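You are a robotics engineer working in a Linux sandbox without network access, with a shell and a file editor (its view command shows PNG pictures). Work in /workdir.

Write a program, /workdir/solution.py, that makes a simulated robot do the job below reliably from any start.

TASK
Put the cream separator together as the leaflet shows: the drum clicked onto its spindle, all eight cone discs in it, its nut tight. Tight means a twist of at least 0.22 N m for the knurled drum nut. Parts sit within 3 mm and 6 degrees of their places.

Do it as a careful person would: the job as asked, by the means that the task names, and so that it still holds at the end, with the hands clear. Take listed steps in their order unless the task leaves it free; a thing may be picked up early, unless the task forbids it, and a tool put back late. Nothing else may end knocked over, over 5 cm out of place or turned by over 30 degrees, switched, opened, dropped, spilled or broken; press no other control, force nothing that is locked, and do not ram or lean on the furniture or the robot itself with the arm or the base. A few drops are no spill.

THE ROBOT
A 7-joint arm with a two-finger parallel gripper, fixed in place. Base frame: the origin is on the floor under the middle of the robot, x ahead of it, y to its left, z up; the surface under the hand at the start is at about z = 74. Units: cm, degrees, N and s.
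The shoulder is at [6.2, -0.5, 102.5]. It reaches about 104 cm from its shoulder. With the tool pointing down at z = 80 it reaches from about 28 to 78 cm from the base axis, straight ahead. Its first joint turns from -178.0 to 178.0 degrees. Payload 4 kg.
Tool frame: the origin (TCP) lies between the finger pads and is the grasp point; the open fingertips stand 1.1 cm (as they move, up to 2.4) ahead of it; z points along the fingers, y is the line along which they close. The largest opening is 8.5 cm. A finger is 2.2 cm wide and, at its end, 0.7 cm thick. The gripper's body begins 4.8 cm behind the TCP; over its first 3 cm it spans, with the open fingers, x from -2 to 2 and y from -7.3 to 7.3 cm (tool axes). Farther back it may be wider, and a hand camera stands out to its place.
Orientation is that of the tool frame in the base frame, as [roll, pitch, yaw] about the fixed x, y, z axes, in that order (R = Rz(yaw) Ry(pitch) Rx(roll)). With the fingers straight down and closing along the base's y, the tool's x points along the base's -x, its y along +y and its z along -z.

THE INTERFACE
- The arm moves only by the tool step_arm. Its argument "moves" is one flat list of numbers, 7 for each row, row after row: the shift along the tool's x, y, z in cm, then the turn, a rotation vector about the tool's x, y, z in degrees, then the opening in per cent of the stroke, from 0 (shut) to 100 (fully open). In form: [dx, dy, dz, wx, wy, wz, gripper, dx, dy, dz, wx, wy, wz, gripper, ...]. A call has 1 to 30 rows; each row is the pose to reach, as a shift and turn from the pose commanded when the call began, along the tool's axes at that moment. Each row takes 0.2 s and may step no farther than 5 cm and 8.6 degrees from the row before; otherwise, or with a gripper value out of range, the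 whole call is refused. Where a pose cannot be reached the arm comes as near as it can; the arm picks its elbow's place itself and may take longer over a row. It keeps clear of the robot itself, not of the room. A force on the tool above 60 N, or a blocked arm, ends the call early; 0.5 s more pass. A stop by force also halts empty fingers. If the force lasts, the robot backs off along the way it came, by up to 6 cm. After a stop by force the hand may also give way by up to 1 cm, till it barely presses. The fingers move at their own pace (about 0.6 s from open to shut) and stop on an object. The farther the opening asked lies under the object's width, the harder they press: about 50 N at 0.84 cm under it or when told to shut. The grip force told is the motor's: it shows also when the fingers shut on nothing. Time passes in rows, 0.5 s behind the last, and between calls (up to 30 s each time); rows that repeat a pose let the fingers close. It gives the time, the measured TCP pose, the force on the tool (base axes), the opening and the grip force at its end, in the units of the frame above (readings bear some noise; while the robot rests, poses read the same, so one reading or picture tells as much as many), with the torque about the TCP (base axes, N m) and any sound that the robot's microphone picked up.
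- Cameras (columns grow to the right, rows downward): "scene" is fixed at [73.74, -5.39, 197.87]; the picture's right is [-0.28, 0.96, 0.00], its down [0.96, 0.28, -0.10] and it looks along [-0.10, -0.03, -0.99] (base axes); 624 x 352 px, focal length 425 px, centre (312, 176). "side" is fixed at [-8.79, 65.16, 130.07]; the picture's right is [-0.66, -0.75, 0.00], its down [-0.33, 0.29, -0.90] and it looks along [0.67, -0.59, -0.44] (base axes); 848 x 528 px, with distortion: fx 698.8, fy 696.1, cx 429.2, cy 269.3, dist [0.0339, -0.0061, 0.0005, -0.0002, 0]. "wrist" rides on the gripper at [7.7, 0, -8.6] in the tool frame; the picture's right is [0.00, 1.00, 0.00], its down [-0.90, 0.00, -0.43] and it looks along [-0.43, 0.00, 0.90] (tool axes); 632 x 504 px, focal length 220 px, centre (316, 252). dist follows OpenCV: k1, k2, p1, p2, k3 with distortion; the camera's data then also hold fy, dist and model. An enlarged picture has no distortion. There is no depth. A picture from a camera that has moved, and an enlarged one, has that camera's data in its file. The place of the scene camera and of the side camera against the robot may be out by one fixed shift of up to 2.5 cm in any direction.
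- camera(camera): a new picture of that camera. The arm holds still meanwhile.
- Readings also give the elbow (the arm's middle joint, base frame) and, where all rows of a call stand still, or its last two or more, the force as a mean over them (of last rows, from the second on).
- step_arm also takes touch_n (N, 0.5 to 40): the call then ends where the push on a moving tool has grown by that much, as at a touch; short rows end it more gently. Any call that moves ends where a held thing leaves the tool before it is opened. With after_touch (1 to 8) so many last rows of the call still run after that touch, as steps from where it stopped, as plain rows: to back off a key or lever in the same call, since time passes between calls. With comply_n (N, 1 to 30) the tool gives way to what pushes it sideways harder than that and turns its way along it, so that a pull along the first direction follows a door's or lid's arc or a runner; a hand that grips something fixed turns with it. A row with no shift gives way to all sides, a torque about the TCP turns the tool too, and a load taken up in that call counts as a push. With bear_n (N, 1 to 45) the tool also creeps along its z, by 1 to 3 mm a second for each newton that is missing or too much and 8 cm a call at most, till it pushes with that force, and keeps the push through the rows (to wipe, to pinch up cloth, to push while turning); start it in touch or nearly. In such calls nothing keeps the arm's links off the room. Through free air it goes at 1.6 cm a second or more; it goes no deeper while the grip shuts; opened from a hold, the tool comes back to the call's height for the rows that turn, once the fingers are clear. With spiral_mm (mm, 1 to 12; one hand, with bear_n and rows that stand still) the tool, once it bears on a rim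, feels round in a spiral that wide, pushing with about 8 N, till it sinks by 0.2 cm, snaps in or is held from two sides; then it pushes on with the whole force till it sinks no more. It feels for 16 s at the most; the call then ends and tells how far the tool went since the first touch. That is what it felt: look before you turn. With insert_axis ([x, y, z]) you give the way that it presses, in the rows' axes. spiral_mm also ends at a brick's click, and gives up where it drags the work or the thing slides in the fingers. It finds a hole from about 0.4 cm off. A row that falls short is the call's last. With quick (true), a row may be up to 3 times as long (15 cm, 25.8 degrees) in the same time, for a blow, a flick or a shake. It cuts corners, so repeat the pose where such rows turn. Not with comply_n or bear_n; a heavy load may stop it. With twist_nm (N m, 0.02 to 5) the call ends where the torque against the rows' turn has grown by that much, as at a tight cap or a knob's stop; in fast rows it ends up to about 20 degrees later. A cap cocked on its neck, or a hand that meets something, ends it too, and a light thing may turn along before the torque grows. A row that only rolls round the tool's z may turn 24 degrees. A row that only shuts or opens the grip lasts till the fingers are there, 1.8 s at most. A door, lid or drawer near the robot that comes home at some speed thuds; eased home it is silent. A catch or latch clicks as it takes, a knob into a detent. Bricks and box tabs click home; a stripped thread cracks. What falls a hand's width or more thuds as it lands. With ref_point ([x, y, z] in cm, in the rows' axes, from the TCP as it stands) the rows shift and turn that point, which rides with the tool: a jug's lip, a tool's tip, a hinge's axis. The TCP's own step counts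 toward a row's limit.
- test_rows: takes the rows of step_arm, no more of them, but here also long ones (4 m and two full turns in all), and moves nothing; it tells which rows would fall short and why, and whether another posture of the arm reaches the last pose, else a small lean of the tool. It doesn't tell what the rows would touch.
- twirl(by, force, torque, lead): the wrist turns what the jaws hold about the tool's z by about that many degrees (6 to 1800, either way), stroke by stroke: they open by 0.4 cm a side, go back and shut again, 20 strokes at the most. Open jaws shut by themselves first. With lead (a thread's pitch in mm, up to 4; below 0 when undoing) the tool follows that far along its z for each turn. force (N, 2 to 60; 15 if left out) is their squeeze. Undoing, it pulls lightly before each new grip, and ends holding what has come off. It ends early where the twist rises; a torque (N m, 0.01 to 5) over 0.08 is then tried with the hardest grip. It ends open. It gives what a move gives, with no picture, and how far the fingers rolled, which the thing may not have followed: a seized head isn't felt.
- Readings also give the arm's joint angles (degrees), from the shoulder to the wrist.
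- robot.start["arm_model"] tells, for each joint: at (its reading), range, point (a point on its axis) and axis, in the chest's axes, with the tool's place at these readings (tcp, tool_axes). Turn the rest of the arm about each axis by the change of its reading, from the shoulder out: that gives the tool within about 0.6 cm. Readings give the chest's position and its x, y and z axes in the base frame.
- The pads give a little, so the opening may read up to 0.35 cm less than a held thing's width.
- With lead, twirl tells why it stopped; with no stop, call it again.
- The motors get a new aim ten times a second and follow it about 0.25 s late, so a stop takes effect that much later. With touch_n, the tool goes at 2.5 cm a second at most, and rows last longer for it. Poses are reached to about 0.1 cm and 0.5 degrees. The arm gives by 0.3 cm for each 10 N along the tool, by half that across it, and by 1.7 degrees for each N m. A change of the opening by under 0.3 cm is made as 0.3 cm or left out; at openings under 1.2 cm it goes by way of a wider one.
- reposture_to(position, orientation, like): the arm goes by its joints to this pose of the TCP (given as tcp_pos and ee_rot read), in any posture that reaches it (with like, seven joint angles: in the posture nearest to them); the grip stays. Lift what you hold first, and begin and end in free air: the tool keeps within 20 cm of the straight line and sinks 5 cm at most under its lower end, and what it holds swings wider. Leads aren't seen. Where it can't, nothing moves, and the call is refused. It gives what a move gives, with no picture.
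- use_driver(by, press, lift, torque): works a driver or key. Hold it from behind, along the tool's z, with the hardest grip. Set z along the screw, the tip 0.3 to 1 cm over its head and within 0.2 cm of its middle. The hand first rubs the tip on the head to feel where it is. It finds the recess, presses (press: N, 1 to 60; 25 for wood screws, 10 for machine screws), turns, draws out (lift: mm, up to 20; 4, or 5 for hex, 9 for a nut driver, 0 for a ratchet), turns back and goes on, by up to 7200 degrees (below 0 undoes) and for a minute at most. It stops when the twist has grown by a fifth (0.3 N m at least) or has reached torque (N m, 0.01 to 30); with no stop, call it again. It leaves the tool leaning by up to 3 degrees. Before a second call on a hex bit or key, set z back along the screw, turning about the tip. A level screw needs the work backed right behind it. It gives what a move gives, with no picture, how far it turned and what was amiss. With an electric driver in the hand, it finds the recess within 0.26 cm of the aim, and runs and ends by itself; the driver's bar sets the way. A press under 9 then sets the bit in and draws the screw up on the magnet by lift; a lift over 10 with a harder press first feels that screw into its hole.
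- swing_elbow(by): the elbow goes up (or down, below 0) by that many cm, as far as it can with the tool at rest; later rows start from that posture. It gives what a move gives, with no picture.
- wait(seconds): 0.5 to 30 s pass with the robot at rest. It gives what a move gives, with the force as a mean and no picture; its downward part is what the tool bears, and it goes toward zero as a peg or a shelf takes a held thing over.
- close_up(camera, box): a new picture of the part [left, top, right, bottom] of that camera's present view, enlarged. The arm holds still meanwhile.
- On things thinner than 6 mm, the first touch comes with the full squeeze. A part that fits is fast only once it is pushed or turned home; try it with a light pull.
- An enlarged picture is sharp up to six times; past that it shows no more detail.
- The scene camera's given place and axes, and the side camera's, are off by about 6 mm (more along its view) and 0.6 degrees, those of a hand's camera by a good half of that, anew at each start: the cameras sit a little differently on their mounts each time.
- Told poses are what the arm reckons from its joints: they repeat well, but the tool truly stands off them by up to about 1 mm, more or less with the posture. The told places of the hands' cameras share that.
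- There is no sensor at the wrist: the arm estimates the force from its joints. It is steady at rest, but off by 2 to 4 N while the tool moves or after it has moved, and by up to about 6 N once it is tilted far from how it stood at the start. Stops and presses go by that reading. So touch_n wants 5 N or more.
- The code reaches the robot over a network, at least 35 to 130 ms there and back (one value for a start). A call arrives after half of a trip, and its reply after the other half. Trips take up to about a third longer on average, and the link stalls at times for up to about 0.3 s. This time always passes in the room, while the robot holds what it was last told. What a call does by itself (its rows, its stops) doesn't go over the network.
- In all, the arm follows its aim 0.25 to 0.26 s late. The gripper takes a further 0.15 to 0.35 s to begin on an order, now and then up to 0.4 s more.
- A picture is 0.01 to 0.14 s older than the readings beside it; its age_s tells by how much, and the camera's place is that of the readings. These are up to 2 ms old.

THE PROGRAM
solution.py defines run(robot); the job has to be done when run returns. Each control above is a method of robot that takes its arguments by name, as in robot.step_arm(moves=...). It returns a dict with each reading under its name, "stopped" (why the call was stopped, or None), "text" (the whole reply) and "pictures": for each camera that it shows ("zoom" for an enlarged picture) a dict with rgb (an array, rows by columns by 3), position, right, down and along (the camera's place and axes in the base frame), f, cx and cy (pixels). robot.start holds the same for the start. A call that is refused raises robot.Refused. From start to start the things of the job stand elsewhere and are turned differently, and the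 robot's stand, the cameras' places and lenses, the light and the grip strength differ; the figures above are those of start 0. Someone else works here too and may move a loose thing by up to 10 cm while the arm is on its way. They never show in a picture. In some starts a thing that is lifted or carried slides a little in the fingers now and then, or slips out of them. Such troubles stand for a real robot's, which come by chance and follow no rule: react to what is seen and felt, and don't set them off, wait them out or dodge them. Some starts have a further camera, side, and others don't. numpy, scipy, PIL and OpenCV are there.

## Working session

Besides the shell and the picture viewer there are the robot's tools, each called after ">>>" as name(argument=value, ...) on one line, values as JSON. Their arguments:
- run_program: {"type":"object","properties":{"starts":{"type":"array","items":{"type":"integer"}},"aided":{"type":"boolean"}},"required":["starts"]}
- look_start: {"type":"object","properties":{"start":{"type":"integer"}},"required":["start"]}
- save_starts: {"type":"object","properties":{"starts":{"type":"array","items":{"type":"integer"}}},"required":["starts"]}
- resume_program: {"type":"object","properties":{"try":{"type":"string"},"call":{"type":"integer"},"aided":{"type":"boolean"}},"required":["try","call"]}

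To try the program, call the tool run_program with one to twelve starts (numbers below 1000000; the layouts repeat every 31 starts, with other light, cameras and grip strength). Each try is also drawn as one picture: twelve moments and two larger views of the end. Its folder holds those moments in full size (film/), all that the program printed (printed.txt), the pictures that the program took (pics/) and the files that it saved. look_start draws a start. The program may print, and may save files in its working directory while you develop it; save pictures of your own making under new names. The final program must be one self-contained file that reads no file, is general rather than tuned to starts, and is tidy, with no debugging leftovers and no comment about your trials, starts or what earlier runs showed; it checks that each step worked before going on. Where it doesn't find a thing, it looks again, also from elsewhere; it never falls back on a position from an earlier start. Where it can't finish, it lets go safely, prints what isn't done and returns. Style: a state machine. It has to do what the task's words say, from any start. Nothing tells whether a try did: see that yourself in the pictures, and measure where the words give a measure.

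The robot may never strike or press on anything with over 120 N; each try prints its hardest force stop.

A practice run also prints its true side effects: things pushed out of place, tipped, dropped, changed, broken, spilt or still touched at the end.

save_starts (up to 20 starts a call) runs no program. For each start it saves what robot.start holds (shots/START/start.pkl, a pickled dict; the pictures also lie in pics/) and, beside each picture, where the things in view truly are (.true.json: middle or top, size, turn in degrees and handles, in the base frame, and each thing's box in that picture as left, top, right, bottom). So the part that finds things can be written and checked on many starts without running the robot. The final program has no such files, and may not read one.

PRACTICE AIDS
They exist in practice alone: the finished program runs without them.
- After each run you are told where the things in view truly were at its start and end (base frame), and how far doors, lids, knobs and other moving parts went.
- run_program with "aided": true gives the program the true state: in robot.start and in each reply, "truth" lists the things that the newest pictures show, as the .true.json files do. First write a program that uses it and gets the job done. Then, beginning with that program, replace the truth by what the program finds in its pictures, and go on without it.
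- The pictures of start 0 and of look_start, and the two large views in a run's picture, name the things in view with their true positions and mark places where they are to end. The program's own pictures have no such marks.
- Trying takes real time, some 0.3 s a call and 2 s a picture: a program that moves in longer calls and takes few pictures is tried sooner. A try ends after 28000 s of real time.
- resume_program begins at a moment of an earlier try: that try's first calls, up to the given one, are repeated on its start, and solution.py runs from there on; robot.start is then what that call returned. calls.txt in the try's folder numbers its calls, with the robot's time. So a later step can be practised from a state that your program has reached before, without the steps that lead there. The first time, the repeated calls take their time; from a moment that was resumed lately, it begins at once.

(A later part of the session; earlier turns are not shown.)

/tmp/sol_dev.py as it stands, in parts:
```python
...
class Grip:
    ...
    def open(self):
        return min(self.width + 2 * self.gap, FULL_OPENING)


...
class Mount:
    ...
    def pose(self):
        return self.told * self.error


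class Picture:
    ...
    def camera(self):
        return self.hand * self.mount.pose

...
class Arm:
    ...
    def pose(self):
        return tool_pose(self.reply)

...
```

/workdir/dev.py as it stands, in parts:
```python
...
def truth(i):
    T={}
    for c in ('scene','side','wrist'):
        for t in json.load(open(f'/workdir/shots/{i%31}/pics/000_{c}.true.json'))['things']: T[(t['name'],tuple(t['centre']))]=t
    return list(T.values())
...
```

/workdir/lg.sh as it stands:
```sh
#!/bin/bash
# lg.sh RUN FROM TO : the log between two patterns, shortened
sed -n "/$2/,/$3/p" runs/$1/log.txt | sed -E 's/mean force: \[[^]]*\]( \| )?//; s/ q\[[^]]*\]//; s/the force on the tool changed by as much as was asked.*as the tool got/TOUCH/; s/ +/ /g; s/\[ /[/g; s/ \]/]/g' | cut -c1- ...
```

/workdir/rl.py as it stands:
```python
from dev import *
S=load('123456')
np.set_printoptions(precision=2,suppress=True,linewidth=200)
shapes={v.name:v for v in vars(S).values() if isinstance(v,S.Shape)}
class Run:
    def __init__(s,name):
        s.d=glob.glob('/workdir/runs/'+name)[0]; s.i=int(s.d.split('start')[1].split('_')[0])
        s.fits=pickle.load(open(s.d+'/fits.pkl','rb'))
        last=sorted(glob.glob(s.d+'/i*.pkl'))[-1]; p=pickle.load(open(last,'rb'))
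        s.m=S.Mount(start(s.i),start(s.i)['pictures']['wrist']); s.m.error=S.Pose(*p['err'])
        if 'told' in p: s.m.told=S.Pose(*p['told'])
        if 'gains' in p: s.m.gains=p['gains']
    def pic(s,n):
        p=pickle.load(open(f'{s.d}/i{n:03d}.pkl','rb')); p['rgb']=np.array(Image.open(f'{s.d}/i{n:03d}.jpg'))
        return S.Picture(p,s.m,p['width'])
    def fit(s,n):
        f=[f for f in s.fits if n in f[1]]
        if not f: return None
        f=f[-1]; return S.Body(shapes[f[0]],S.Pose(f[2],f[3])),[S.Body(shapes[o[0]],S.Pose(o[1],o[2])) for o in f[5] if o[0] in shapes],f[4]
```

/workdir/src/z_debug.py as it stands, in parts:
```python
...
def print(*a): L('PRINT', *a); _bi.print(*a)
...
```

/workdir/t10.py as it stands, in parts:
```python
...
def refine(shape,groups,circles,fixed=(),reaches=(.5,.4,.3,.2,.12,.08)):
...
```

View /workdir/v/a.png

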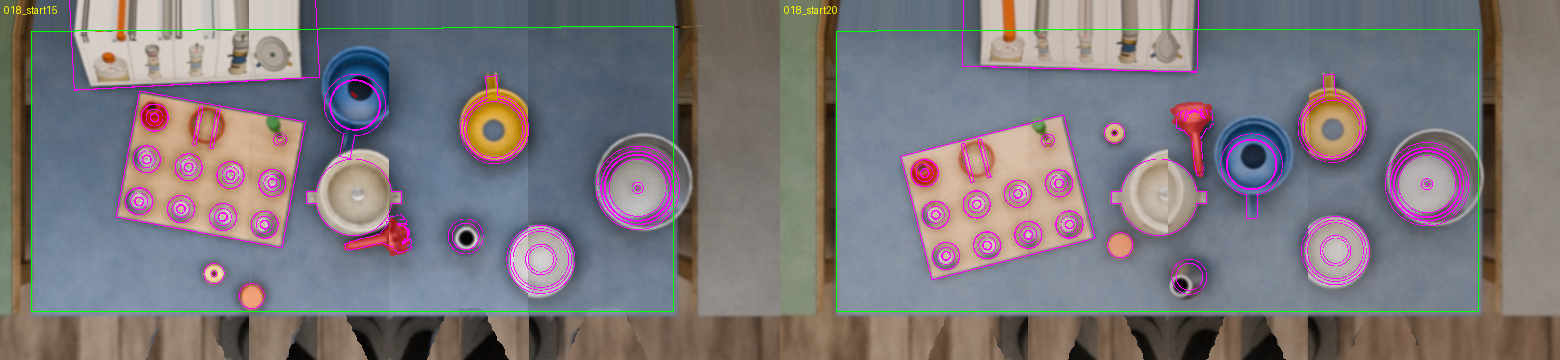

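```bash
cd /workdir && for r in 016_start14 016_start8 016_start2 018_start16 018_start17 018_start18 018_start19; do grep -m1 "^  mount" runs/$r/log.txt | sed -E 's/ +/ /g' | cut -c1-75; done; grep "^  mount" runs/018_start16/log.txt | grep -o "('drum base[^)]*)"; grep "^  mount" runs/018_start17/log.txt | grep -o "('drum base[^)]*)";  grep "^  mount" runs/018_start18/log.txt | grep -o "('drum hood[^)]*)"; grep "^  mount" runs/018_start19/log.txt | grep -oE "\('(cream|milk tank|drum base)[^)]*\)" | tr '\n' ' '; W=180 ./lg.sh 018_start16 "^PLAN" "^PRINT" | grep -v "step_[12] p" | sed -n 1,64p | grep -v "^ c.*step_[0-9]* p"
```

```text
 mount [ 0.25 -0.21 0.24] [-0.18 -0.14 0.01] housing [58.5 12.18 74.05] lab
 mount [-0.02 0.22 -0.72] [-0.21 -0.3 -0.14] housing [58.32 2.15 73.99] lab
 mount [ 0.14 -0.38 -0.72] [ 0.15 -0.13 0.15] housing [63.31 -2.77 74.06] l
 mount [0.17 0.53 0.2 ] [0.46 0.31 0.12] housing [48.33 2.05 74.13] label -
 mount [-0.17 0.15 0.05] [ 0.32 0.04 -0.19] housing [58.37 2.16 74.05] labe
 mount [ 0.34 -0.36 -0.03] [ 0.05 0.03 -0.26] housing [58.4 2.31 74.04] lab
 mount [0.3 0.19 0.11] [ 0.04 -0.01 -0.37] housing [58.48 -7.8 74.05] label
('drum base', [29.0, 6.0], 106)
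('drum base', [32.0, -57.0], 0)
('drum base', [46.0, -9.0], 0)
('drum base', [39.0, -4.0], 0)
('drum hood', [54.0, -13.0], 0)
('drum hood', [45.0, -10.0], 0)
('milk tank', [74.0, -63.0], 0) ('cream spout', [71.0, -41.0], 0) ('drum base', [42.0, -22.0], 106) ('milk tank', [75.0, -63.0], 0) ('cream spout', [71.0, -41.0], 0) ('drum base', [42.0, -22.0], 107) ('milk tank', [74.0, -63.0], 0) ('cream spout', [76.0, -46.0], 0) ('milk tank', [75.0, -63.0], 0) ('cream spout', [77.0, -39.0], 0) ('milk tank', [74.0, -63.0], 0) ('milk tank', [75.0, -63.0], 0) ('milk tank', [74.0, -63.0], 0) PLAN drum base (c26)
 plan final=False side 180 lean 106 r0 | [28.78 -51.04 78.08] side 180 drop 0.0 rise 4.0 cost 1.7 0.7 cpu 0.4
APPROACH drum base (c26)
 near cone disc i12 0.74
 near drum base i12 0.40
 c29 t92 step_3 {'touch_n': 12} p[35.38 7.1 9.54] e[-0.05 0.03 -0.01] 0.0 F[0 1 2] w2.79/0 
 fit drum base i[13] sup 0.58 n163 p[28.5 5.95 4.15] rel[-19.84 3.89 4.02] moved[-0.09 -0.09 0.03] tilt 106.1
 c31 t94 step_2 {'touch_n': 12} p[35.28 7.11 6.06] e[-0.05 0.06 -0.03] 0.0 F[0 1 2] w2.79/0 
 fit drum base i[13, 14] sup 0.69 n314 p[28.5 6.11 4.2] rel[-19.83 4.06 4.08] moved[-0.2 0.16 0.06] tilt 106.2
GRASP drum base (c32)
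 c34 t97 step_6 {'touch_n': 9} p[35.36 7.01 3.63] e[-0. -0.01 -0.02] 0.1 F[0 2 1] w2.79/0 
 fit drum base i[15] sup 0.84 n64 p[28.48 6.04 10.19] rel[-19.85 3.99 10.07] moved[0.05 -0.06 0.] tilt 105.5
 fit drum base i[15] sup 0.61 n71 p[29.94 6.31 12.74] rel[-18.39 4.26 12.61] moved[-0.02 -0.02 -0.01] tilt 126.6
 fit drum base i[15] sup 0.68 n66 p[29.53 6.27 12.16] rel[-18.8 4.22 12.03] moved[-0.01 0. -0.02] tilt 122.3
 fit drum base i[15] sup 0.95 n65 p[28.85 6.15 10.79] rel[-19.48 4.09 10.67] moved[-0.03 -0.02 -0.03] tilt 110.1
 held [0.01 -0.06 0.01] 1.2
CARRY drum base (c39)
SET drum base (c41)
 fit drum base i[16] sup 0.91 n67 p[28.96 -50.95 8.14] rel[-19.38 -53. 8.02] moved[0.13 0.04 0.07] tilt 106.6
 c45 t118 step_18 {'touch_n': 6.5} p[34.64 -47.57 3.74] e[0.06 -0.02 0.43] 0.4 F[-1 1 0] w1.55/43 stopped in row 18: TOUCH
 fit drum base i[17] sup 0.82 n68 p[28.84 -51.04 5.67] rel[-19.5 -53.09 5.54] moved[0.07 0. 0.01] tilt 106.5
 fit drum base i[17] sup 0.68 n68 p[29.2 -50.81 6.53] rel[-19.14 -52.86 6.4] moved[-0.02 -0.03 -0.04] tilt 114.5
 fit drum base i[17] sup 0.73 n67 p[28.97 -50.95 6.06] rel[-19.36 -53. 5.93] moved[-0.07 -0.07 -0.06] tilt 110.3
 fit drum base i[17] sup 0.60 n67 p[29.42 -50.66 6.96] rel[-18.91 -52.71 6.83] moved[0.01 0. -0.05] tilt 118.3
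 c52 t127 step_15 {'touch_n': 6.5} p[34.42 -47.57 3.7] e[0.01 0.01 0.39] 0.3 F[1 0 1] w1.55/43 stopped in row 15: TOUCH
 fit drum base i[18] sup 0.84 n67 p[28.66 -51.06 5.62] rel[-19.68 -53.11 5.5] moved[0.01 -0.03 0.] tilt 106.5
 fit drum base i[18] sup 0.72 n67 p[28.99 -50.89 6.4] rel[-19.34 -52.95 6.27] moved[0.04 -0.06 0.01] tilt 113.8
 fit drum base i[18] sup 0.48 n69 p[29.76 -50.39 8.09] rel[-18.57 -52.44 7.96] moved[-0. -0.03 0.01] tilt 126.4
 fit drum base i[18] sup 0.66 n65 p[29.29 -50.71 7.11] rel[-19.05 -52.76 6.99] moved[-0. -0.07 0.] tilt 118.0
 c57 t135 step_15 {'touch_n': 6.5} p[34.65 -47.6 3.68] e[0.03 -0.06 0.34] 0.4 F[-2 1 2] w1.55/43 stopped in row 15: TOUCH
 held [0.2 0.05 -0.08] 0.9
RELEASE drum base (c57)
CHECK drum base (c59)
 fit drum base i[19] sup 0.64 n162 p[28.82 -51.04 4.08] rel[-19.51 -53.1 3.96] moved[0.04 0. -0.] tilt 106.4
PLAN drum base (c60)
 plan final=False side 180 lean 74 r0 | [34. -50. 74.] side 150 drop 0.0 rise 4.0 cost 2.5 9.4 cpu 0.3
APPROACH drum base (c60)
 near drum base i20 0.33
 c63 t145 step_3 {'touch_n': 12} p[35.41 -47.18 9.21] e[-0.05 -0. -0.06] 0.2 F[0 1 2] w2.75/0 
 fit drum base i[21] sup 0.68 n257 p[28.5 -51.51 4.11] rel[-19.84 -53.57 3.98] moved[0.07 -0.17 0.02] tilt 106.4
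 colour 0.75
 c65 t148 step_2 {'touch_n': 12} p[34.97 -47.4 5.77] e[-0.04 0.04 -0.03] 0.3 F[1 1 2] w2.75/0 
 fit drum base i[21, 22] sup 0.62 n445 p[28.42 -51.57 4.09] rel[-19.91 -53.62 3.96] moved[0.03 0.05 -0.02] tilt 106.2
GRASP drum base (c66)
 c68 t150 step_6 {'touch_n': 9} p[34.94 -47.51 3.28] e[-0.01 0.01 -0.02] 0.3 F[-1 0 2] w2.75/0 
 fit drum base i[23] sup 0.78 n89 p[28.48 -51.56 10.32] rel[-19.85 -53.61 10.19] moved[0.04 0.05 0.24] tilt 107.0
 fit drum base i[23] sup 0.70 n90 p[28.19 -51.74 11.03] rel[-20.14 -53.8 10.9] moved[-0.07 -0.03 -0.05] tilt 118.1
 fit drum base i[23] sup 0.58 n92 p[29.01 -51.25 11.62] rel[-19.33 -53.31 11.5] moved[-0.05 -0.01 -0.06] tilt 126.9
 fit drum base i[23] sup 0.70 n88 p[28.58 -51.42 10.74] rel[-19.76 -53.47 10.62] moved[-0.09 0.05 -0.15] tilt 113.5
 held [-0.07 0.21 -0.25] 1.1
CARRY drum base (c73)
SET drum base (c75)
 fit drum base i[24] sup 0.79 n89 p[34.12 -50.01 3.99] rel[-14.21 -52.07 3.86] moved[0.14 0.01 0.02] tilt 0.7
```

```bash
cd /workdir && cat > t12.py <<'EOF'
from rl import *
import re
from t10 import refine
print({t['name']:t['size'] for t in truth(17)})
groups=[];dg=[]
for run in ('018_start16','018_start17','018_start18','018_start19','016_start8','016_start2'):
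    R=Run(run); L=open(R.d+'/log.txt').read()
    ns=[int(n) for n in re.findall(r'SET cone disc \S+\n  fit \w+ \w+ i\[(\d+)\]',L)]
    print(run,[(R.pic(n).camera.p-R.fit(n)[0].pose.p).round(1).tolist() for n in ns[1:7:2]], 'peg z',np.mean([float(z) for z in re.findall(r'fit cone disc i\[\d+, \d+\] sup \S+ n\d+ p\[\s*\S+\s+\S+\s+(\S+?)\s*\]',L)]).round(2))
    prs=re.findall(r'fit cone disc i\[(\d+), (\d+)\]',L)
    for a,b in prs[:3]:
        bd=R.fit(int(b))[0]; groups.append((bd,[R.pic(int(a)),R.pic(int(b))]))
refine(S.DISC,groups,[(0.86,2.2),(1.26,2.18),(2.72,.35),(2.72,0)],reaches=(.15,.1,.08))
EOF
python3 t12.py | cut -c1-420
```

```text
{'rubber ring': [7.2, 7.2, 0.5], 'cone disc': [5.5, 5.5, 2.2], 'necked disc': [5.5, 5.5, 3.7], 'drum hood': [6.9, 6.9, 8.8], 'milk spout': [13.5, 17.4, 8.4], 'cream spout': [13.5, 17.4, 3.6], 'float chamber': [13.5, 13.5, 3.8], 'float': [4.8, 4.8, 2.2], 'milk tank': [16.5, 16.5, 8.5]}
018_start16 [[7.1, 0.8, 10.4], [7.1, 0.8, 10.3], [7.1, 0.8, 10.4]] peg z 2.04
018_start17 [[7.5, 0.9, 10.3], [7.6, 0.9, 10.2], [7.6, 0.9, 10.2]] peg z 1.88
018_start18 [[8.0, -0.8, 10.1], [8.0, -0.8, 10.1], [8.0, -0.9, 10.1]] peg z 1.94
018_start19 [[7.2, -2.5, 10.3], [7.2, -2.5, 10.3], [7.2, -2.4, 10.2]] peg z 1.89
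016_start8 [[7.6, 1.0, 11.1], [7.6, 1.0, 11.0], [7.6, 0.9, 11.1]] peg z 1.91
016_start2 [[8.2, 0.6, 10.8], [8.3, 0.8, 10.7], [8.2, 0.7, 10.8]] peg z 2.0
[0.86 2.35] sup 1.00 n3240
[1.22 2.35] sup 0.99 n3240
[2.7 0.5] sup 0.93 n3240
[2.71 0.28] sup 0.72 n3122
[array([48.  , 20.34, 76.02]), array([39.61, 19.05, 76.05]), array([46.74, 28.73, 76.06]), array([58.65, 16.24, 75.86]), array([67.04, 17.06, 75.9 ]), array([57.89, 24.66, 75.88]), array([54.68, 21.36, 75.96]), array([46.33, 19.82, 75.89]), array([53.14, 29.7 , 75.94]), array([58.83, 11.84, 75.84]), array([50.31, 12.03, 75.89]), array([59.03, 20.34, 75.94]), array([51.67, 15.75, 75.94]), array([43.15, 14.78, 75.88]),
```

```bash
cd /workdir && wc -l src/*.py && cat src/p1_shapes.py
```

```text
   47 src/dev0.py
   28 src/dev1.py
  363 src/p1_shapes.py
  250 src/p2_vision.py
  305 src/p3_survey.py
  166 src/p4_arm.py
  187 src/p5_plan.py
  377 src/p6_job.py
   72 src/z_debug.py
 1795 total
"""Assembles the cream separator as its leaflet shows.

Every part is a body of revolution. The hand camera finds the parts by their round edges, measures
how each one sits in the fingers and checks where it ends up. Units: cm, degrees, N.
"""
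import itertools
from dataclasses import dataclass, field, replace
from enum import Enum, auto
from functools import lru_cache

import cv2
import numpy as np
from scipy import ndimage
from scipy.spatial.transform import Rotation

TABLE = 74.0
FULL_OPENING = 8.52
UP = np.array([0.0, 0.0, 1.0])
DOWN = np.diag([-1.0, 1.0, -1.0])


class Setback(Exception):
    """A step did not work; it may be tried again."""


# ---------------------------------------------------------------- geometry

def about_z(angle):
    c, s = np.cos(np.radians(angle)), np.sin(np.radians(angle))
    return np.array([[c, -s, 0], [s, c, 0], [0, 0, 1.0]])


def about_y(angle):
    c, s = np.cos(np.radians(angle)), np.sin(np.radians(angle))
    return np.array([[c, 0, s], [0, 1.0, 0], [-s, 0, c]])


def turn(vector):
    return Rotation.from_rotvec(vector, degrees=True).as_matrix()


def turn_vector(matrix):
    return Rotation.from_matrix(matrix).as_rotvec(degrees=True)


def unit(vector):
    return vector / np.maximum(np.linalg.norm(vector, axis=-1, keepdims=True), 1e-9)


def wrap(angle):
    return (angle + 180.0) % 360.0 - 180.0


def bearing(vector):
    return np.degrees(np.arctan2(vector[1], vector[0]))


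def angle_between(a, b):
    return np.degrees(np.arccos(np.clip(a @ b, -1, 1)))


def swing(a, b):
    """The shortest turn that takes direction a to direction b."""
    return turn(unit(np.cross(a, b)) * angle_between(a, b))


def circle(radius, height, angles):
    angles = np.radians(angles)
    return np.stack([radius * np.cos(angles), radius * np.sin(angles), np.full(len(angles), height)], 1)


@dataclass(frozen=True, eq=False)
class Pose:
    R: np.ndarray
    p: np.ndarray

    def __mul__(self, other):
        return Pose(self.R @ other.R, self.R @ other.p + self.p)

    @property
    def axis(self):
        return self.R[:, 2]

    @property
    def tilt(self):
        return angle_between(self.axis, UP)

    def inverse(self):
        return Pose(self.R.T, -self.R.T @ self.p)

    def to_world(self, points):
        return np.asarray(points) @ self.R.T + self.p

    def to_local(self, points):
        return (np.asarray(points) - self.p) @ self.R

    def shifted(self, shift):
        return Pose(self.R, self.p + shift)

    def raised(self, height):
        return self.shifted(height * UP)

    def spun(self, angle):
        return Pose(self.R @ about_z(angle), self.p)

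    def about(self, point):
        """The same turn, made about a point."""
        return self.shifted(point - self.R @ point)

    def gap(self, other):
        """Distance and angle to another pose."""
        return np.linalg.norm(other.p - self.p), np.linalg.norm(turn_vector(self.R.T @ other.R))

    def toward(self, other, share):
        return Pose(self.R @ turn(share * turn_vector(self.R.T @ other.R)), self.p + share * (other.p - self.p))


def upright(x, y, z, yaw=0.0):
    return Pose(about_z(yaw), np.array([x, y, z], float))


# ---------------------------------------------------------------- the parts

@dataclass(eq=False)
class Block:
    """A box that stands on the level of its pose."""
    pose: Pose
    size: tuple

    def corners(self):
        return self.pose.to_world(np.array(list(itertools.product((-0.5, 0.5), (-0.5, 0.5), (0, 1)))) * self.size)

    def long_edges(self):
        """Points on the two upper edges that run along its x."""
        return self.pose.to_world(np.array(list(itertools.product(np.arange(-0.48, 0.5, 0.25 / self.size[0]), (-0.5, 0.5), [1]))) * self.size)

    def distance(self, points):
        beyond = np.abs(self.pose.to_local(points) - self.size[2] / 2 * UP) - np.array(self.size) / 2
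        return np.linalg.norm(np.maximum(beyond, 0), axis=-1) + np.minimum(beyond.max(-1), 0)


@dataclass(frozen=True)
class Grip:
    """Where the pads take a part: across it, or by its wall at a radius."""
    height: float           # of the place of contact over the part's foot
    width: float
    bite: float             # how far the fingertips reach past that place
    squeeze: float = 1.0    # how far under the width the jaws are driven
    radius: float = 0.0
    gap: float = 0.6        # between the part and each open finger
    corner: float = 0.0     # how far that place lies off the middle of a leaning pad, toward its lower corner
    leans: tuple = (0, 8, 16, 24, 32, 40)

    @property
    def open(self):
        return min(self.width + 2 * self.gap, FULL_OPENING)


@dataclass(eq=False)
class Nose:
    """What tells a part's heading: points that show a colour, and points beside them that do not."""
    colour: str
    on: np.ndarray
    beside: np.ndarray


@dataclass(eq=False)
class Shape:
    """A body of revolution, in (radius, height) pairs from the middle of its foot."""
    name: str
    outline: list                                  # its section
    marks: list = field(default_factory=list)      # the round edges that show best from above
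    rims: list = field(default_factory=list)       # further round edges
    flanks: list = field(default_factory=list)     # straight sides, whose silhouettes show
    colour: str = 'steel'
    patch: tuple = (0.0, 0.0)                      # a circle that shows the colour
    grips: list = field(default_factory=list)
    blocks: list = field(default_factory=list)     # what sticks out of it
    nose: Nose = None

    CELL = 0.04
    BORDER = 3.0

    def __post_init__(self):
        section = np.array(self.outline, float)
        self.radius, self.height = section.max(0)
        cells = np.zeros((int((self.height + 2 * self.BORDER) / self.CELL),
                          int((self.radius + self.BORDER) / self.CELL)), np.uint8)
        cv2.fillPoly(cells, [np.round((section + [0, self.BORDER]) / self.CELL).astype(np.int32)], 1)
        self.field = self.CELL * (ndimage.distance_transform_edt(cells == 0) - ndimage.distance_transform_edt(cells))
        self.skin = np.concatenate([circle(r, z, np.arange(0, 360, 30 if r > 2 else 90)) for r, z in self.hull()]
                                   + [block.corners() for block in self.blocks])

    def hull(self):
        """Points along the outer side of the section, 2 cm apart at most."""
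        corners = cv2.convexHull(np.float32(self.outline))[:, 0]
        return [a + (b - a) * share for a, b in zip(corners, np.roll(corners, -1, 0))
                for share in np.arange(0, 1, 1 / np.ceil(np.linalg.norm(b - a) / 2))]

    def rests(self):
        """The poses in which it can rest on a level at z = 0: upright, upside down and on its longest side."""
        corners = cv2.convexHull(np.float32(self.outline))[:, 0]
        a, b = max(((a, b) for a, b in zip(corners, np.roll(corners, -1, 0)) if min(a[0], b[0]) > 0 and a[1] != b[1]),
                   key=lambda side: np.linalg.norm(side[1] - side[0]))
        lying = about_y(90 - np.degrees(np.arctan((b[0] - a[0]) / (b[1] - a[1]))))
        return [Pose(R, -(self.skin @ R[2]).min() * UP) for R in (np.eye(3), about_y(180), lying)]

    def distance(self, points):
        """Signed distance of points, given in the part's frame, from its surface."""
        rows = (points[..., 2] + self.BORDER) / self.CELL
        cols = np.hypot(points[..., 0], points[..., 1]) / self.CELL
        near_rows = np.clip(rows, 0, self.field.shape[0] - 1)
        near_cols = np.minimum(cols, self.field.shape[1] - 1)
        beyond = self.CELL * np.hypot(rows - near_rows, cols - near_cols)
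        distance = self.field[np.rint(near_rows).astype(int), np.rint(near_cols).astype(int)] + 0.9 * beyond
        return np.min([distance] + [block.distance(points) for block in self.blocks], axis=0)


def post(name, radius, height):
    return Shape(name, [(0, 0), (radius, 0), (radius, height), (0, height)])


def seat_lip(top):
    """The stepped rim of a stacking part, from its outer wall over to its inner wall."""
    return [(6.05, top - 0.9), (6.72, top - 0.9), (6.72, top), (6.42, top), (6.26, top - 0.28),
            (6.26, top - 0.8), (5.7, top - 0.8)]


def channel(colour, floor):
    """A spout's channel, as an obstacle and as a sign of its heading."""
    def strips(*sides):
        return np.array([(x, y, floor + 0.6) for x in np.arange(7.5, 10.3, 0.4) for y in sides])
    return dict(blocks=[Block(upright(8.3, 0, floor), (4.6, 2.0, 1.2))],
                nose=Nose(colour, strips(-0.9, -0.6, -0.2, 0.2, 0.6, 0.9), strips(-2, -1.6, -1.3, 1.3, 1.6, 2)))


def cone_disc(top):
    return [(0.86, top), (1.24, top), (1.38, top - 0.14), (1.38, 1.72), (2.72, 0.35), (2.72, 0), (2.3, 0), (0.86, 1.5)]


HOUSING = Shape(
    'housing',
    [(0, 0), (7.55, 0), (7.55, 1), (6.8, 6), (6.8, 10.32), (6.42, 10.32), (6.26, 10.05), (6.26, 9.5), (5.6, 9.5),
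     (5.6, 6), (1.1, 6), (1.1, 6.28), (0.5, 6.28), (0.5, 7.72), (0.36, 7.86), (0, 7.86)],
    marks=[(6.8, 10.32), (5.6, 9.5), (1.1, 6.28)], rims=[(0.36, 7.86)], colour='ivory', patch=(5.9, 9.5),
    blocks=[Block(upright(0, 0, 0, 90), (18.8, 2.3, 0.6))],
    nose=Nose('red', *(np.concatenate([circle(6.85, z, angles) for z in (6.9, 7.3, 7.7, 8.1)])
                       for angles in (np.arange(-37, 38, 2), np.r_[-57:-38:2, 39:58:2]))))
DRUM = Shape(
    'drum base',
    [(0, 1.9), (0.55, 1.9), (0.55, 0), (1.35, 0), (1.35, 1.8), (3.15, 1.8), (3.15, 0), (3.55, 0), (3.55, 2.4),
     (2.8, 2.4), (2.8, 2.85), (2.3, 2.85), (1.2, 4.6), (0.78, 4.6), (0.78, 11.7), (0.58, 11.7), (0.58, 12.48),
     (0.48, 12.6), (0, 12.6)],
    marks=[(3.55, 2.4), (2.8, 2.85), (2.3, 2.85), (1.2, 4.6)], rims=[(3.55, 0), (0.78, 11.7), (0.48, 12.6)],
    flanks=[((3.55, 0), (3.55, 2.4)), ((2.3, 2.85), (1.2, 4.6)), ((0.78, 4.6), (0.78, 11.7))], patch=(3.2, 2.4),
    grips=[Grip(8.5, 1.56, 1.5, leans=(0, 8, 16)), Grip(7.2, 1.56, 1.0, leans=tuple(range(42, 107, 8)))])
RING = Shape(
    'rubber ring', [(2.98, 0), (3.55, 0), (3.55, 0.5), (2.98, 0.5)],
    marks=[(3.55, 0.5), (2.98, 0.5)], rims=[(3.55, 0), (2.98, 0)], colour='red', patch=(3.27, 0.5),
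    grips=[Grip(0.25, 0.75, 0.4, radius=3.24, gap=0.35, corner=0.5, leans=(36, 40, 44))])
DISC = Shape(
    'cone disc', cone_disc(2.2),
    marks=[(0.86, 2.2), (1.26, 2.18), (2.72, 0.35)], rims=[(2.72, 0)], flanks=[((2.72, 0.35), (1.38, 1.72))],
    patch=(1.9, 1.2), grips=[Grip(0.17, 5.44, 0.55, squeeze=0.9)])
NECKED = Shape(
    'necked disc', cone_disc(3.7),
    marks=[(0.86, 3.7), (1.26, 3.68), (2.72, 0.33)], rims=[(2.72, 0)],
    flanks=[((2.72, 0.35), (1.38, 1.72)), ((1.38, 1.72), (1.38, 3.56))], colour='red', patch=(2.1, 1.0),
    grips=[Grip(2.8, 2.76, 0.8, squeeze=0.5)])
HOOD = Shape(
    'drum hood', [(3.1, 0), (3.4, 0), (3.4, 5.3), (1.8, 7.48), (1.8, 8.8), (1.48, 8.8), (1.48, 7.2), (3.1, 5.1)],
    marks=[(1.8, 8.8), (1.48, 8.8), (3.4, 5.3)], rims=[(1.8, 7.48), (3.4, 0)],
    flanks=[((3.4, 0), (3.4, 5.3)), ((3.4, 5.3), (1.8, 7.48))], patch=(1.64, 8.8),
    grips=[Grip(8.2, 3.6, 0.55)])
NUT = Shape(
    'drum nut', [(0.64, 0), (1.9, 0), (1.9, 1.28), (0.64, 1.28)],
    marks=[(1.9, 1.28), (0.64, 1.28)], rims=[(1.9, 0), (0.64, 0)], colour='brass', patch=(1.3, 1.28),
    grips=[Grip(0.75, 3.8, 0.5)])
MILK = Shape(
    'milk spout', [(5.7, 0), (6.05, 0)] + seat_lip(8.4) + [(5.7, 5.5), (2.28, 7.4), (2.28, 7.1), (5.7, 5.2)],
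    marks=[(6.72, 8.4), (5.7, 7.6), (2.28, 7.4)], rims=[(6.05, 0)], flanks=[((6.05, 0), (6.05, 7.5))],
    colour='blue', patch=(3.6, 6.7), grips=[Grip(7.6, 1.02, 0.9, radius=6.21)], **channel('blue', 5.3))
CREAM = Shape(
    'cream spout', [(2.28, 0), (6.05, 0)] + seat_lip(3.6) + [(5.7, 0.3), (2.28, 0.3)],
    marks=[(6.72, 3.6), (5.7, 2.8), (2.28, 0.28)], rims=[(6.05, 0)], colour='yellow', patch=(3.6, 0.3),
    grips=[Grip(2.8, 1.02, 1.3, radius=6.21)], **channel('yellow', 0.9))
CHAMBER = Shape(
    'float chamber',
    [(0, 0), (6.05, 0)] + seat_lip(3.8) + [(5.7, 0.3), (2.94, 0.3), (2.94, 1), (2.66, 1), (2.66, 0.3), (0, 0.3)],
    marks=[(6.72, 3.8), (6.08, 3.02), (2.94, 1)], rims=[(2.66, 1), (6.05, 0)], colour='white', patch=(4.0, 0.3),
    grips=[Grip(3.0, 1.02, 1.3, radius=6.21)])
FLOAT = Shape(
    'float', [(0, 0), (2.2, 0), (2.4, 0.2), (2.4, 2), (2.2, 2.2), (0, 2.2)],
    marks=[(2.4, 2.0)], rims=[(2.2, 2.2), (2.4, 0.2)], flanks=[((2.4, 0.2), (2.4, 2))],
    colour='orange', patch=(1.2, 2.2), grips=[Grip(1.5, 4.8, 0.5, squeeze=0.4)])
TANK = Shape(
    'milk tank',
    [(0, 0), (6.05, 0), (6.05, 1), (8.22, 4), (8.22, 8.5), (7.92, 8.5), (7.92, 4.09), (5.82, 1.17), (5.8, 0.3),
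     (1.03, 0.3), (1.03, 1.95), (0.79, 2.04), (0.6, 1.7), (0.6, 0.3), (0, 0.3)],
    marks=[(8.22, 8.48), (7.92, 8.47), (1.03, 1.92)], rims=[(7.92, 4.09), (5.82, 1.17), (0.79, 2.04)],
    colour='white', patch=(3.0, 0.3), grips=[Grip(7.2, 0.5, 1.8, radius=8.05, gap=0.8)])
PLUG = Shape(
    'plug', [(0, 0), (0.4, 0), (0.52, 0.2), (0.52, 7), (1.1, 7), (1.1, 9.02), (0.9, 9.2), (0, 9.2)],
    marks=[(1.1, 9.02)], rims=[(0.9, 9.2), (1.1, 7)], flanks=[((1.1, 7), (1.1, 9.02)), ((0.52, 2.4), (0.52, 7))],
    colour='green', patch=(0.45, 9.2), grips=[Grip(8.1, 2.2, 1.1)])

# The heights over the table at which the parts stand on the board.
BOARD_TOP = 0.8
ON_BOARD = {RING: 1.8, DISC: 2.0, NECKED: 2.0, PLUG: BOARD_TOP}
PEG, PLUG_HOLDER = post('peg', 0.8, 4.3), post('plug holder', 1.2, 3.0)
RAIL, RAIL_OFFSET = (7.7, 0.5, 1.8), 1.75
TABLE_WIDTH = 130.0
IVORY = np.array([1.04, 1.0, 0.96])     # the housing's colour, without its brightness
LEAFLET_WIDTH, LEAFLET_LENGTH, LEAFLET_LEAN = 42.4, 30.6, 30.0


@dataclass(eq=False)
class Body:
    """A part in a place. A spout's channel and the housing's label lie along its x."""
    shape: Shape
    pose: Pose

    @property
    def middle(self):
        return self.pose.to_world([0, 0, self.shape.height / 2])

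    @property
    def top(self):
        return self.pose.to_world(self.shape.skin)[:, 2].max()

    def distance(self, points):
        return self.shape.distance(self.pose.to_local(points))


# ---------------------------------------------------------------- the hand

def fingertip(opening):
    """How far the fingertips stand ahead of the TCP."""
    return np.sqrt(5.75 ** 2 - (3.7 - (FULL_OPENING - opening) / 2) ** 2) - 3.3


@lru_cache(maxsize=64)
def hand_balls(opening):
    """The fingers and the rest of the hand, as two arrays of balls (x, y, z, radius) in the tool frame."""
    tip, half = fingertip(opening), opening / 2
    crank = np.radians(40.06 - 6.9) - np.arcsin((half - 0.56) / 5.75)
    crank_end = np.array([3.06 + 3.17 * np.cos(crank), -8.35 + 3.17 * np.sin(crank)])
    knuckle, heel = np.array([half + 2.3, tip - 5.0]), np.array([half + 0.76, tip - 4.45])
    fingers, rest = [], []
    for side in (-1, 1):
        for x, back in itertools.product((-0.75, 0, 0.75), (0.35, 1.0, 1.7, 2.4, 3.1)):
            fingers.append((x, side * (half + 0.35), tip - back, 0.35))
            fingers.append((x, side * (half + 0.3 + 0.2 * back), tip - back, 0.35))
        for a, b, wide, radius in ((crank_end, knuckle, 0.6, 0.75), (knuckle, heel, 0.6, 0.75),
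                                   (heel, np.array([1.32, -7.75]), 1.35, 0.55)):
            for x, (y, z) in itertools.product((-wide, wide), np.linspace(a, b, 5)):
                rest.append((x, side * y, z, radius))
    rest += [(0, y, -6.4, 1.6) for y in (-1.5, 0, 1.5)]
    rest += [(*point, 1.3) for point in circle(2.6, -9.1, np.arange(0, 360, 45))]
    rest += [(0, 0, z, 4.2) for z in np.arange(-12.5, -29, -3)] + [(0, y, -31, 4.6) for y in (-2, 2)]
    rest += [(-4.4, y, z, 1.4) for y in (-0.7, 0.7) for z in (-9.5, -11, -12.5)]
    rest += [(8.5, 0, -9.9, 2.1), (5.6, 0, -11.6, 0.9)] + [(6.4, y, -16, 2.0) for y in (-3, 0, 3)]
    return np.array(fingers), np.array(rest)
```

```bash
cd /workdir && cat src/p5_plan.py
```

```text
# ---------------------------------------------------------------- planning

def room(points, radii, things):
    """The least gap between some balls and the things or the table."""
    gaps = [(points[..., 2] - radii).min() - TABLE]
    rough = points.reshape(-1, 3)[::7]
    for thing in things:
        if thing.distance(rough).min() < 9:
            gaps.append((thing.distance(points) - radii).min())
    return min(gaps)


def hand_room(tools, opening, things, spare=0.25):
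    """The least gap round the hand at these poses. All but its fingers need some room to spare."""
    fingers, rest = hand_balls(round(opening, 1))
    balls = np.concatenate([fingers, rest + [0, 0, 0, spare]])
    return room(np.stack([tool.to_world(balls[:, :3]) for tool in tools]), balls[:, 3], things)


def part_room(poses, shape, things):
    return room(np.stack([pose.to_world(shape.skin) for pose in poses]), 0.0, things)


@dataclass(frozen=True)
class Hold:
    """A grip, the side from which it is taken, and the tool's lean about the line on which it closes."""
    grip: Grip
    side: float
    lean: float

    @property
    def on_pad(self):
        """The place of contact in the tool's frame."""
        return np.array([-np.sign(self.lean) * self.grip.corner, 0, fingertip(self.grip.width) - self.grip.bite])

    @property
    def tool(self):
        """The tool's pose in the part's frame."""
        R = about_z(self.side) @ DOWN @ about_y(self.lean)
        contact = about_z(self.side) @ [0, self.grip.radius, self.grip.height]
        return Pose(R, contact - R @ self.on_pad)


@dataclass
class Station:
    """Where the hand takes a part or lets it go."""
    hold: Hold
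    part: Pose
    rise: float         # how high over it the hand comes and leaves
    drop: float         # how far over its place the part is let go, as the hand gets no lower
    cost: float

    @property
    def tool(self):
        return self.part * self.hold.tool


def squared(body, yaw):
    """The pose of a body whose heading does not matter, spun to a yaw or, if it is tilted, so that its y is level."""
    pose = body.pose
    if body.shape.nose:
        return pose
    return pose.spun(yaw - bearing(pose.R[:, 0]) if pose.tilt < 5 else bearing(pose.R[2]) + 180)


class Planner:
    """Chooses holds that suit both ends of a move, and ways on which nothing is touched."""

    def __init__(self, scene):
        self.scene = scene

    def station(self, shape, pose, hold, rise, things, drops):
        tool = pose * hold.tool
        if abs(tool.R[2, 1]) > 0.3 or tool.axis[2] > 0.05:
            return None
        postures = [posture(tool), posture(tool.raised(rise))]
        if any(joints is None for joints in postures):
            return None
        for drop in np.arange(drops[0], drops[1] + 0.1, 0.4):
            if all(hand_room([tool.raised(drop)], opening, things) > 0.1 for opening in (hold.grip.open, hold.grip.width)):
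                break
        else:
            return None
        way = [tool.raised(height) for height in np.linspace(drop, rise, 7)]
        gap = hand_room(way, hold.grip.open, things)
        if gap < 0.1 or hand_room(way, hold.grip.open, [Body(shape, pose.raised(drop))]) < 0.05:
            return None
        cost = max(map(strain, postures)) + (angle_between(-tool.axis, UP) / 25) ** 2 + 0.5 * drop + 0.5 / min(gap, 2.0)
        cost += max(0, -hold.lean) / 12     # the camera sees best from above
        return Station(hold, pose, rise, drop, cost)

    def stations(self, body, grip, lean, rise, things, drops=(0, 0)):
        """The stations for a grip and a lean, from all sides that work."""
        pose = squared(body, bearing(self.scene.board.pose.R[:, 0]))
        sides = np.arange(0, 360, 15) if pose.tilt < 20 or pose.tilt > 160 else (0, 180)
        found = (self.station(body.shape, pose, Hold(grip, side, lean), rise, things, drops) for side in sides)
        return [station for station in found if station]

    def transfer(self, body, goal, rise, drops=(0, 0), max_lean=180):
        """The best pair of stations for moving a body to a goal, or None."""
        shape, things, best = body.shape, self.scene.things(but=body), None
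        grips = [replace(grip, radius=radius) for grip in shape.grips for radius in {grip.radius, -grip.radius}]
        options = [(grip, lean) for grip in grips for size in grip.leans if size <= max_lean for lean in {size, -size}]

        def least_cost(option):
            return sum(((pose.tilt - abs(option[1])) / 25) ** 2 for pose in (body.pose, goal))

        for grip, lean in sorted(options, key=least_cost):
            if best and least_cost((grip, lean)) > best[0] - 0.5:
                break
            picks = self.stations(body, grip, lean, PICK_RISE, things)
            places = self.stations(Body(shape, goal), grip, lean, rise, things, drops) if picks else []
            for pick, place in itertools.product(picks, places):
                if not shape.nose or pick.hold.side == place.hold.side:
                    cost = pick.cost + place.cost
                    if not best or cost < best[0]:
                        best = cost, pick, place
        return best and best[1:]

    def free_spots(self, body, radius):
        """Places on the bare table with that much room round them, the handiest first."""
        scene, plan = self.scene, self.scene.plan
        inside = ndimage.distance_transform_edt(scene.top)[::10, ::10] * Plan.CELL
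        places = np.dstack([plan.xy[::10, ::10], np.full(inside.shape, TABLE + 0.5)])
        gaps = np.min([inside + 1] + [thing.distance(places + z * UP) for thing in scene.things(but=body)
                                      for z in (0, 3, 7)], axis=0)
        cost = (np.abs(np.linalg.norm(places[..., :2] - SHOULDER[:2], axis=-1) - 52) / 6) ** 2 \
            + np.linalg.norm(places - body.middle, axis=-1) / 15 - np.minimum(gaps - radius, 7) / 1.5
        spots = []
        for place in places[gaps > radius][np.argsort(cost[gaps > radius])]:
            if all(np.linalg.norm(place[:2] - spot) > 7 for spot in spots):
                spots.append(place[:2])
        return spots[:6]

    def stopover(self, body, direct):
        """A move to a spot on the table from which the part can go on; direct(body) plans its last move."""
        shape = body.shape
        for spot in self.free_spots(body, shape.radius + (5.0 if shape.blocks else 1.5)):
            for yaw in bearing(body.pose.R[:, 0]) + np.array([0, 60, -60, 120, -120, 180] if shape.nose else [0]):
                goal = upright(*spot, TABLE, yaw)
                move = self.transfer(body, goal, STOPOVER_RISE)
                if move and self.supposing(body, goal, direct):
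                    return move
        return None

    def turnabout(self, body, onward):
        """A move that lays a lying part down again, in a way from which onward(body) finds a plan."""
        rest = body.shape.rests()[2]
        for spot, yaw in itertools.product(self.free_spots(body, body.shape.height / 2 + 2)[:3], (90, -90, 0, 45, -45)):
            goal = upright(0, 0, TABLE, bearing(spot - SHOULDER[:2]) + yaw) * rest
            goal = goal.shifted([*(spot - Body(body.shape, goal).middle[:2]), 0])
            move = self.transfer(body, goal, STOPOVER_RISE)
            if move and self.supposing(body, goal, onward):
                return move
        return None

    @staticmethod
    def supposing(body, pose, plan):
        """What a plan would be if the body stood at that pose."""
        kept, body.pose = body.pose, pose
        try:
            return plan(body)
        finally:
            body.pose = kept

    def route(self, start, joints, goal, opening, held=None):
        """Tool poses that lead up, across by the joints, and down to the goal. held is a body in the tool's frame."""
        things, target = self.scene.things(), posture(goal)
        if target is None:
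            raise Setback('a place is out of reach')
        if np.linalg.norm((goal.p - start.p)[:2]) > 10:
            things.append(LOOSE_LAYER)
        count = int(np.abs(target - joints).max() / 6) + 2
        across = [start, *(pose_at(between) for between in np.linspace(joints, target, count)[1:-1]), goal]
        for level in np.arange(min(start.p[2], goal.p[2]), TABLE + 58, 1.5):
            way = [within_reach(tool.raised(max(0.0, level - tool.p[2]))) for tool in across]
            tools = [way[0], *subdivided(way, 2.0, 8.0)]
            if hand_room(tools, opening, things) > 1.2 and (
                    held is None or part_room([tool * held.pose for tool in tools], held.shape, things) > 1.0):
                return [way[0], *way, way[-1], goal]
        raise Setback('no free way was found')


PICK_RISE, STOPOVER_RISE = 6.0, 4.0
LOOSE_LAYER = Block(upright(0, 0, TABLE), (400, 400, 9.0))     # in which a thing may have been moved unseen
```

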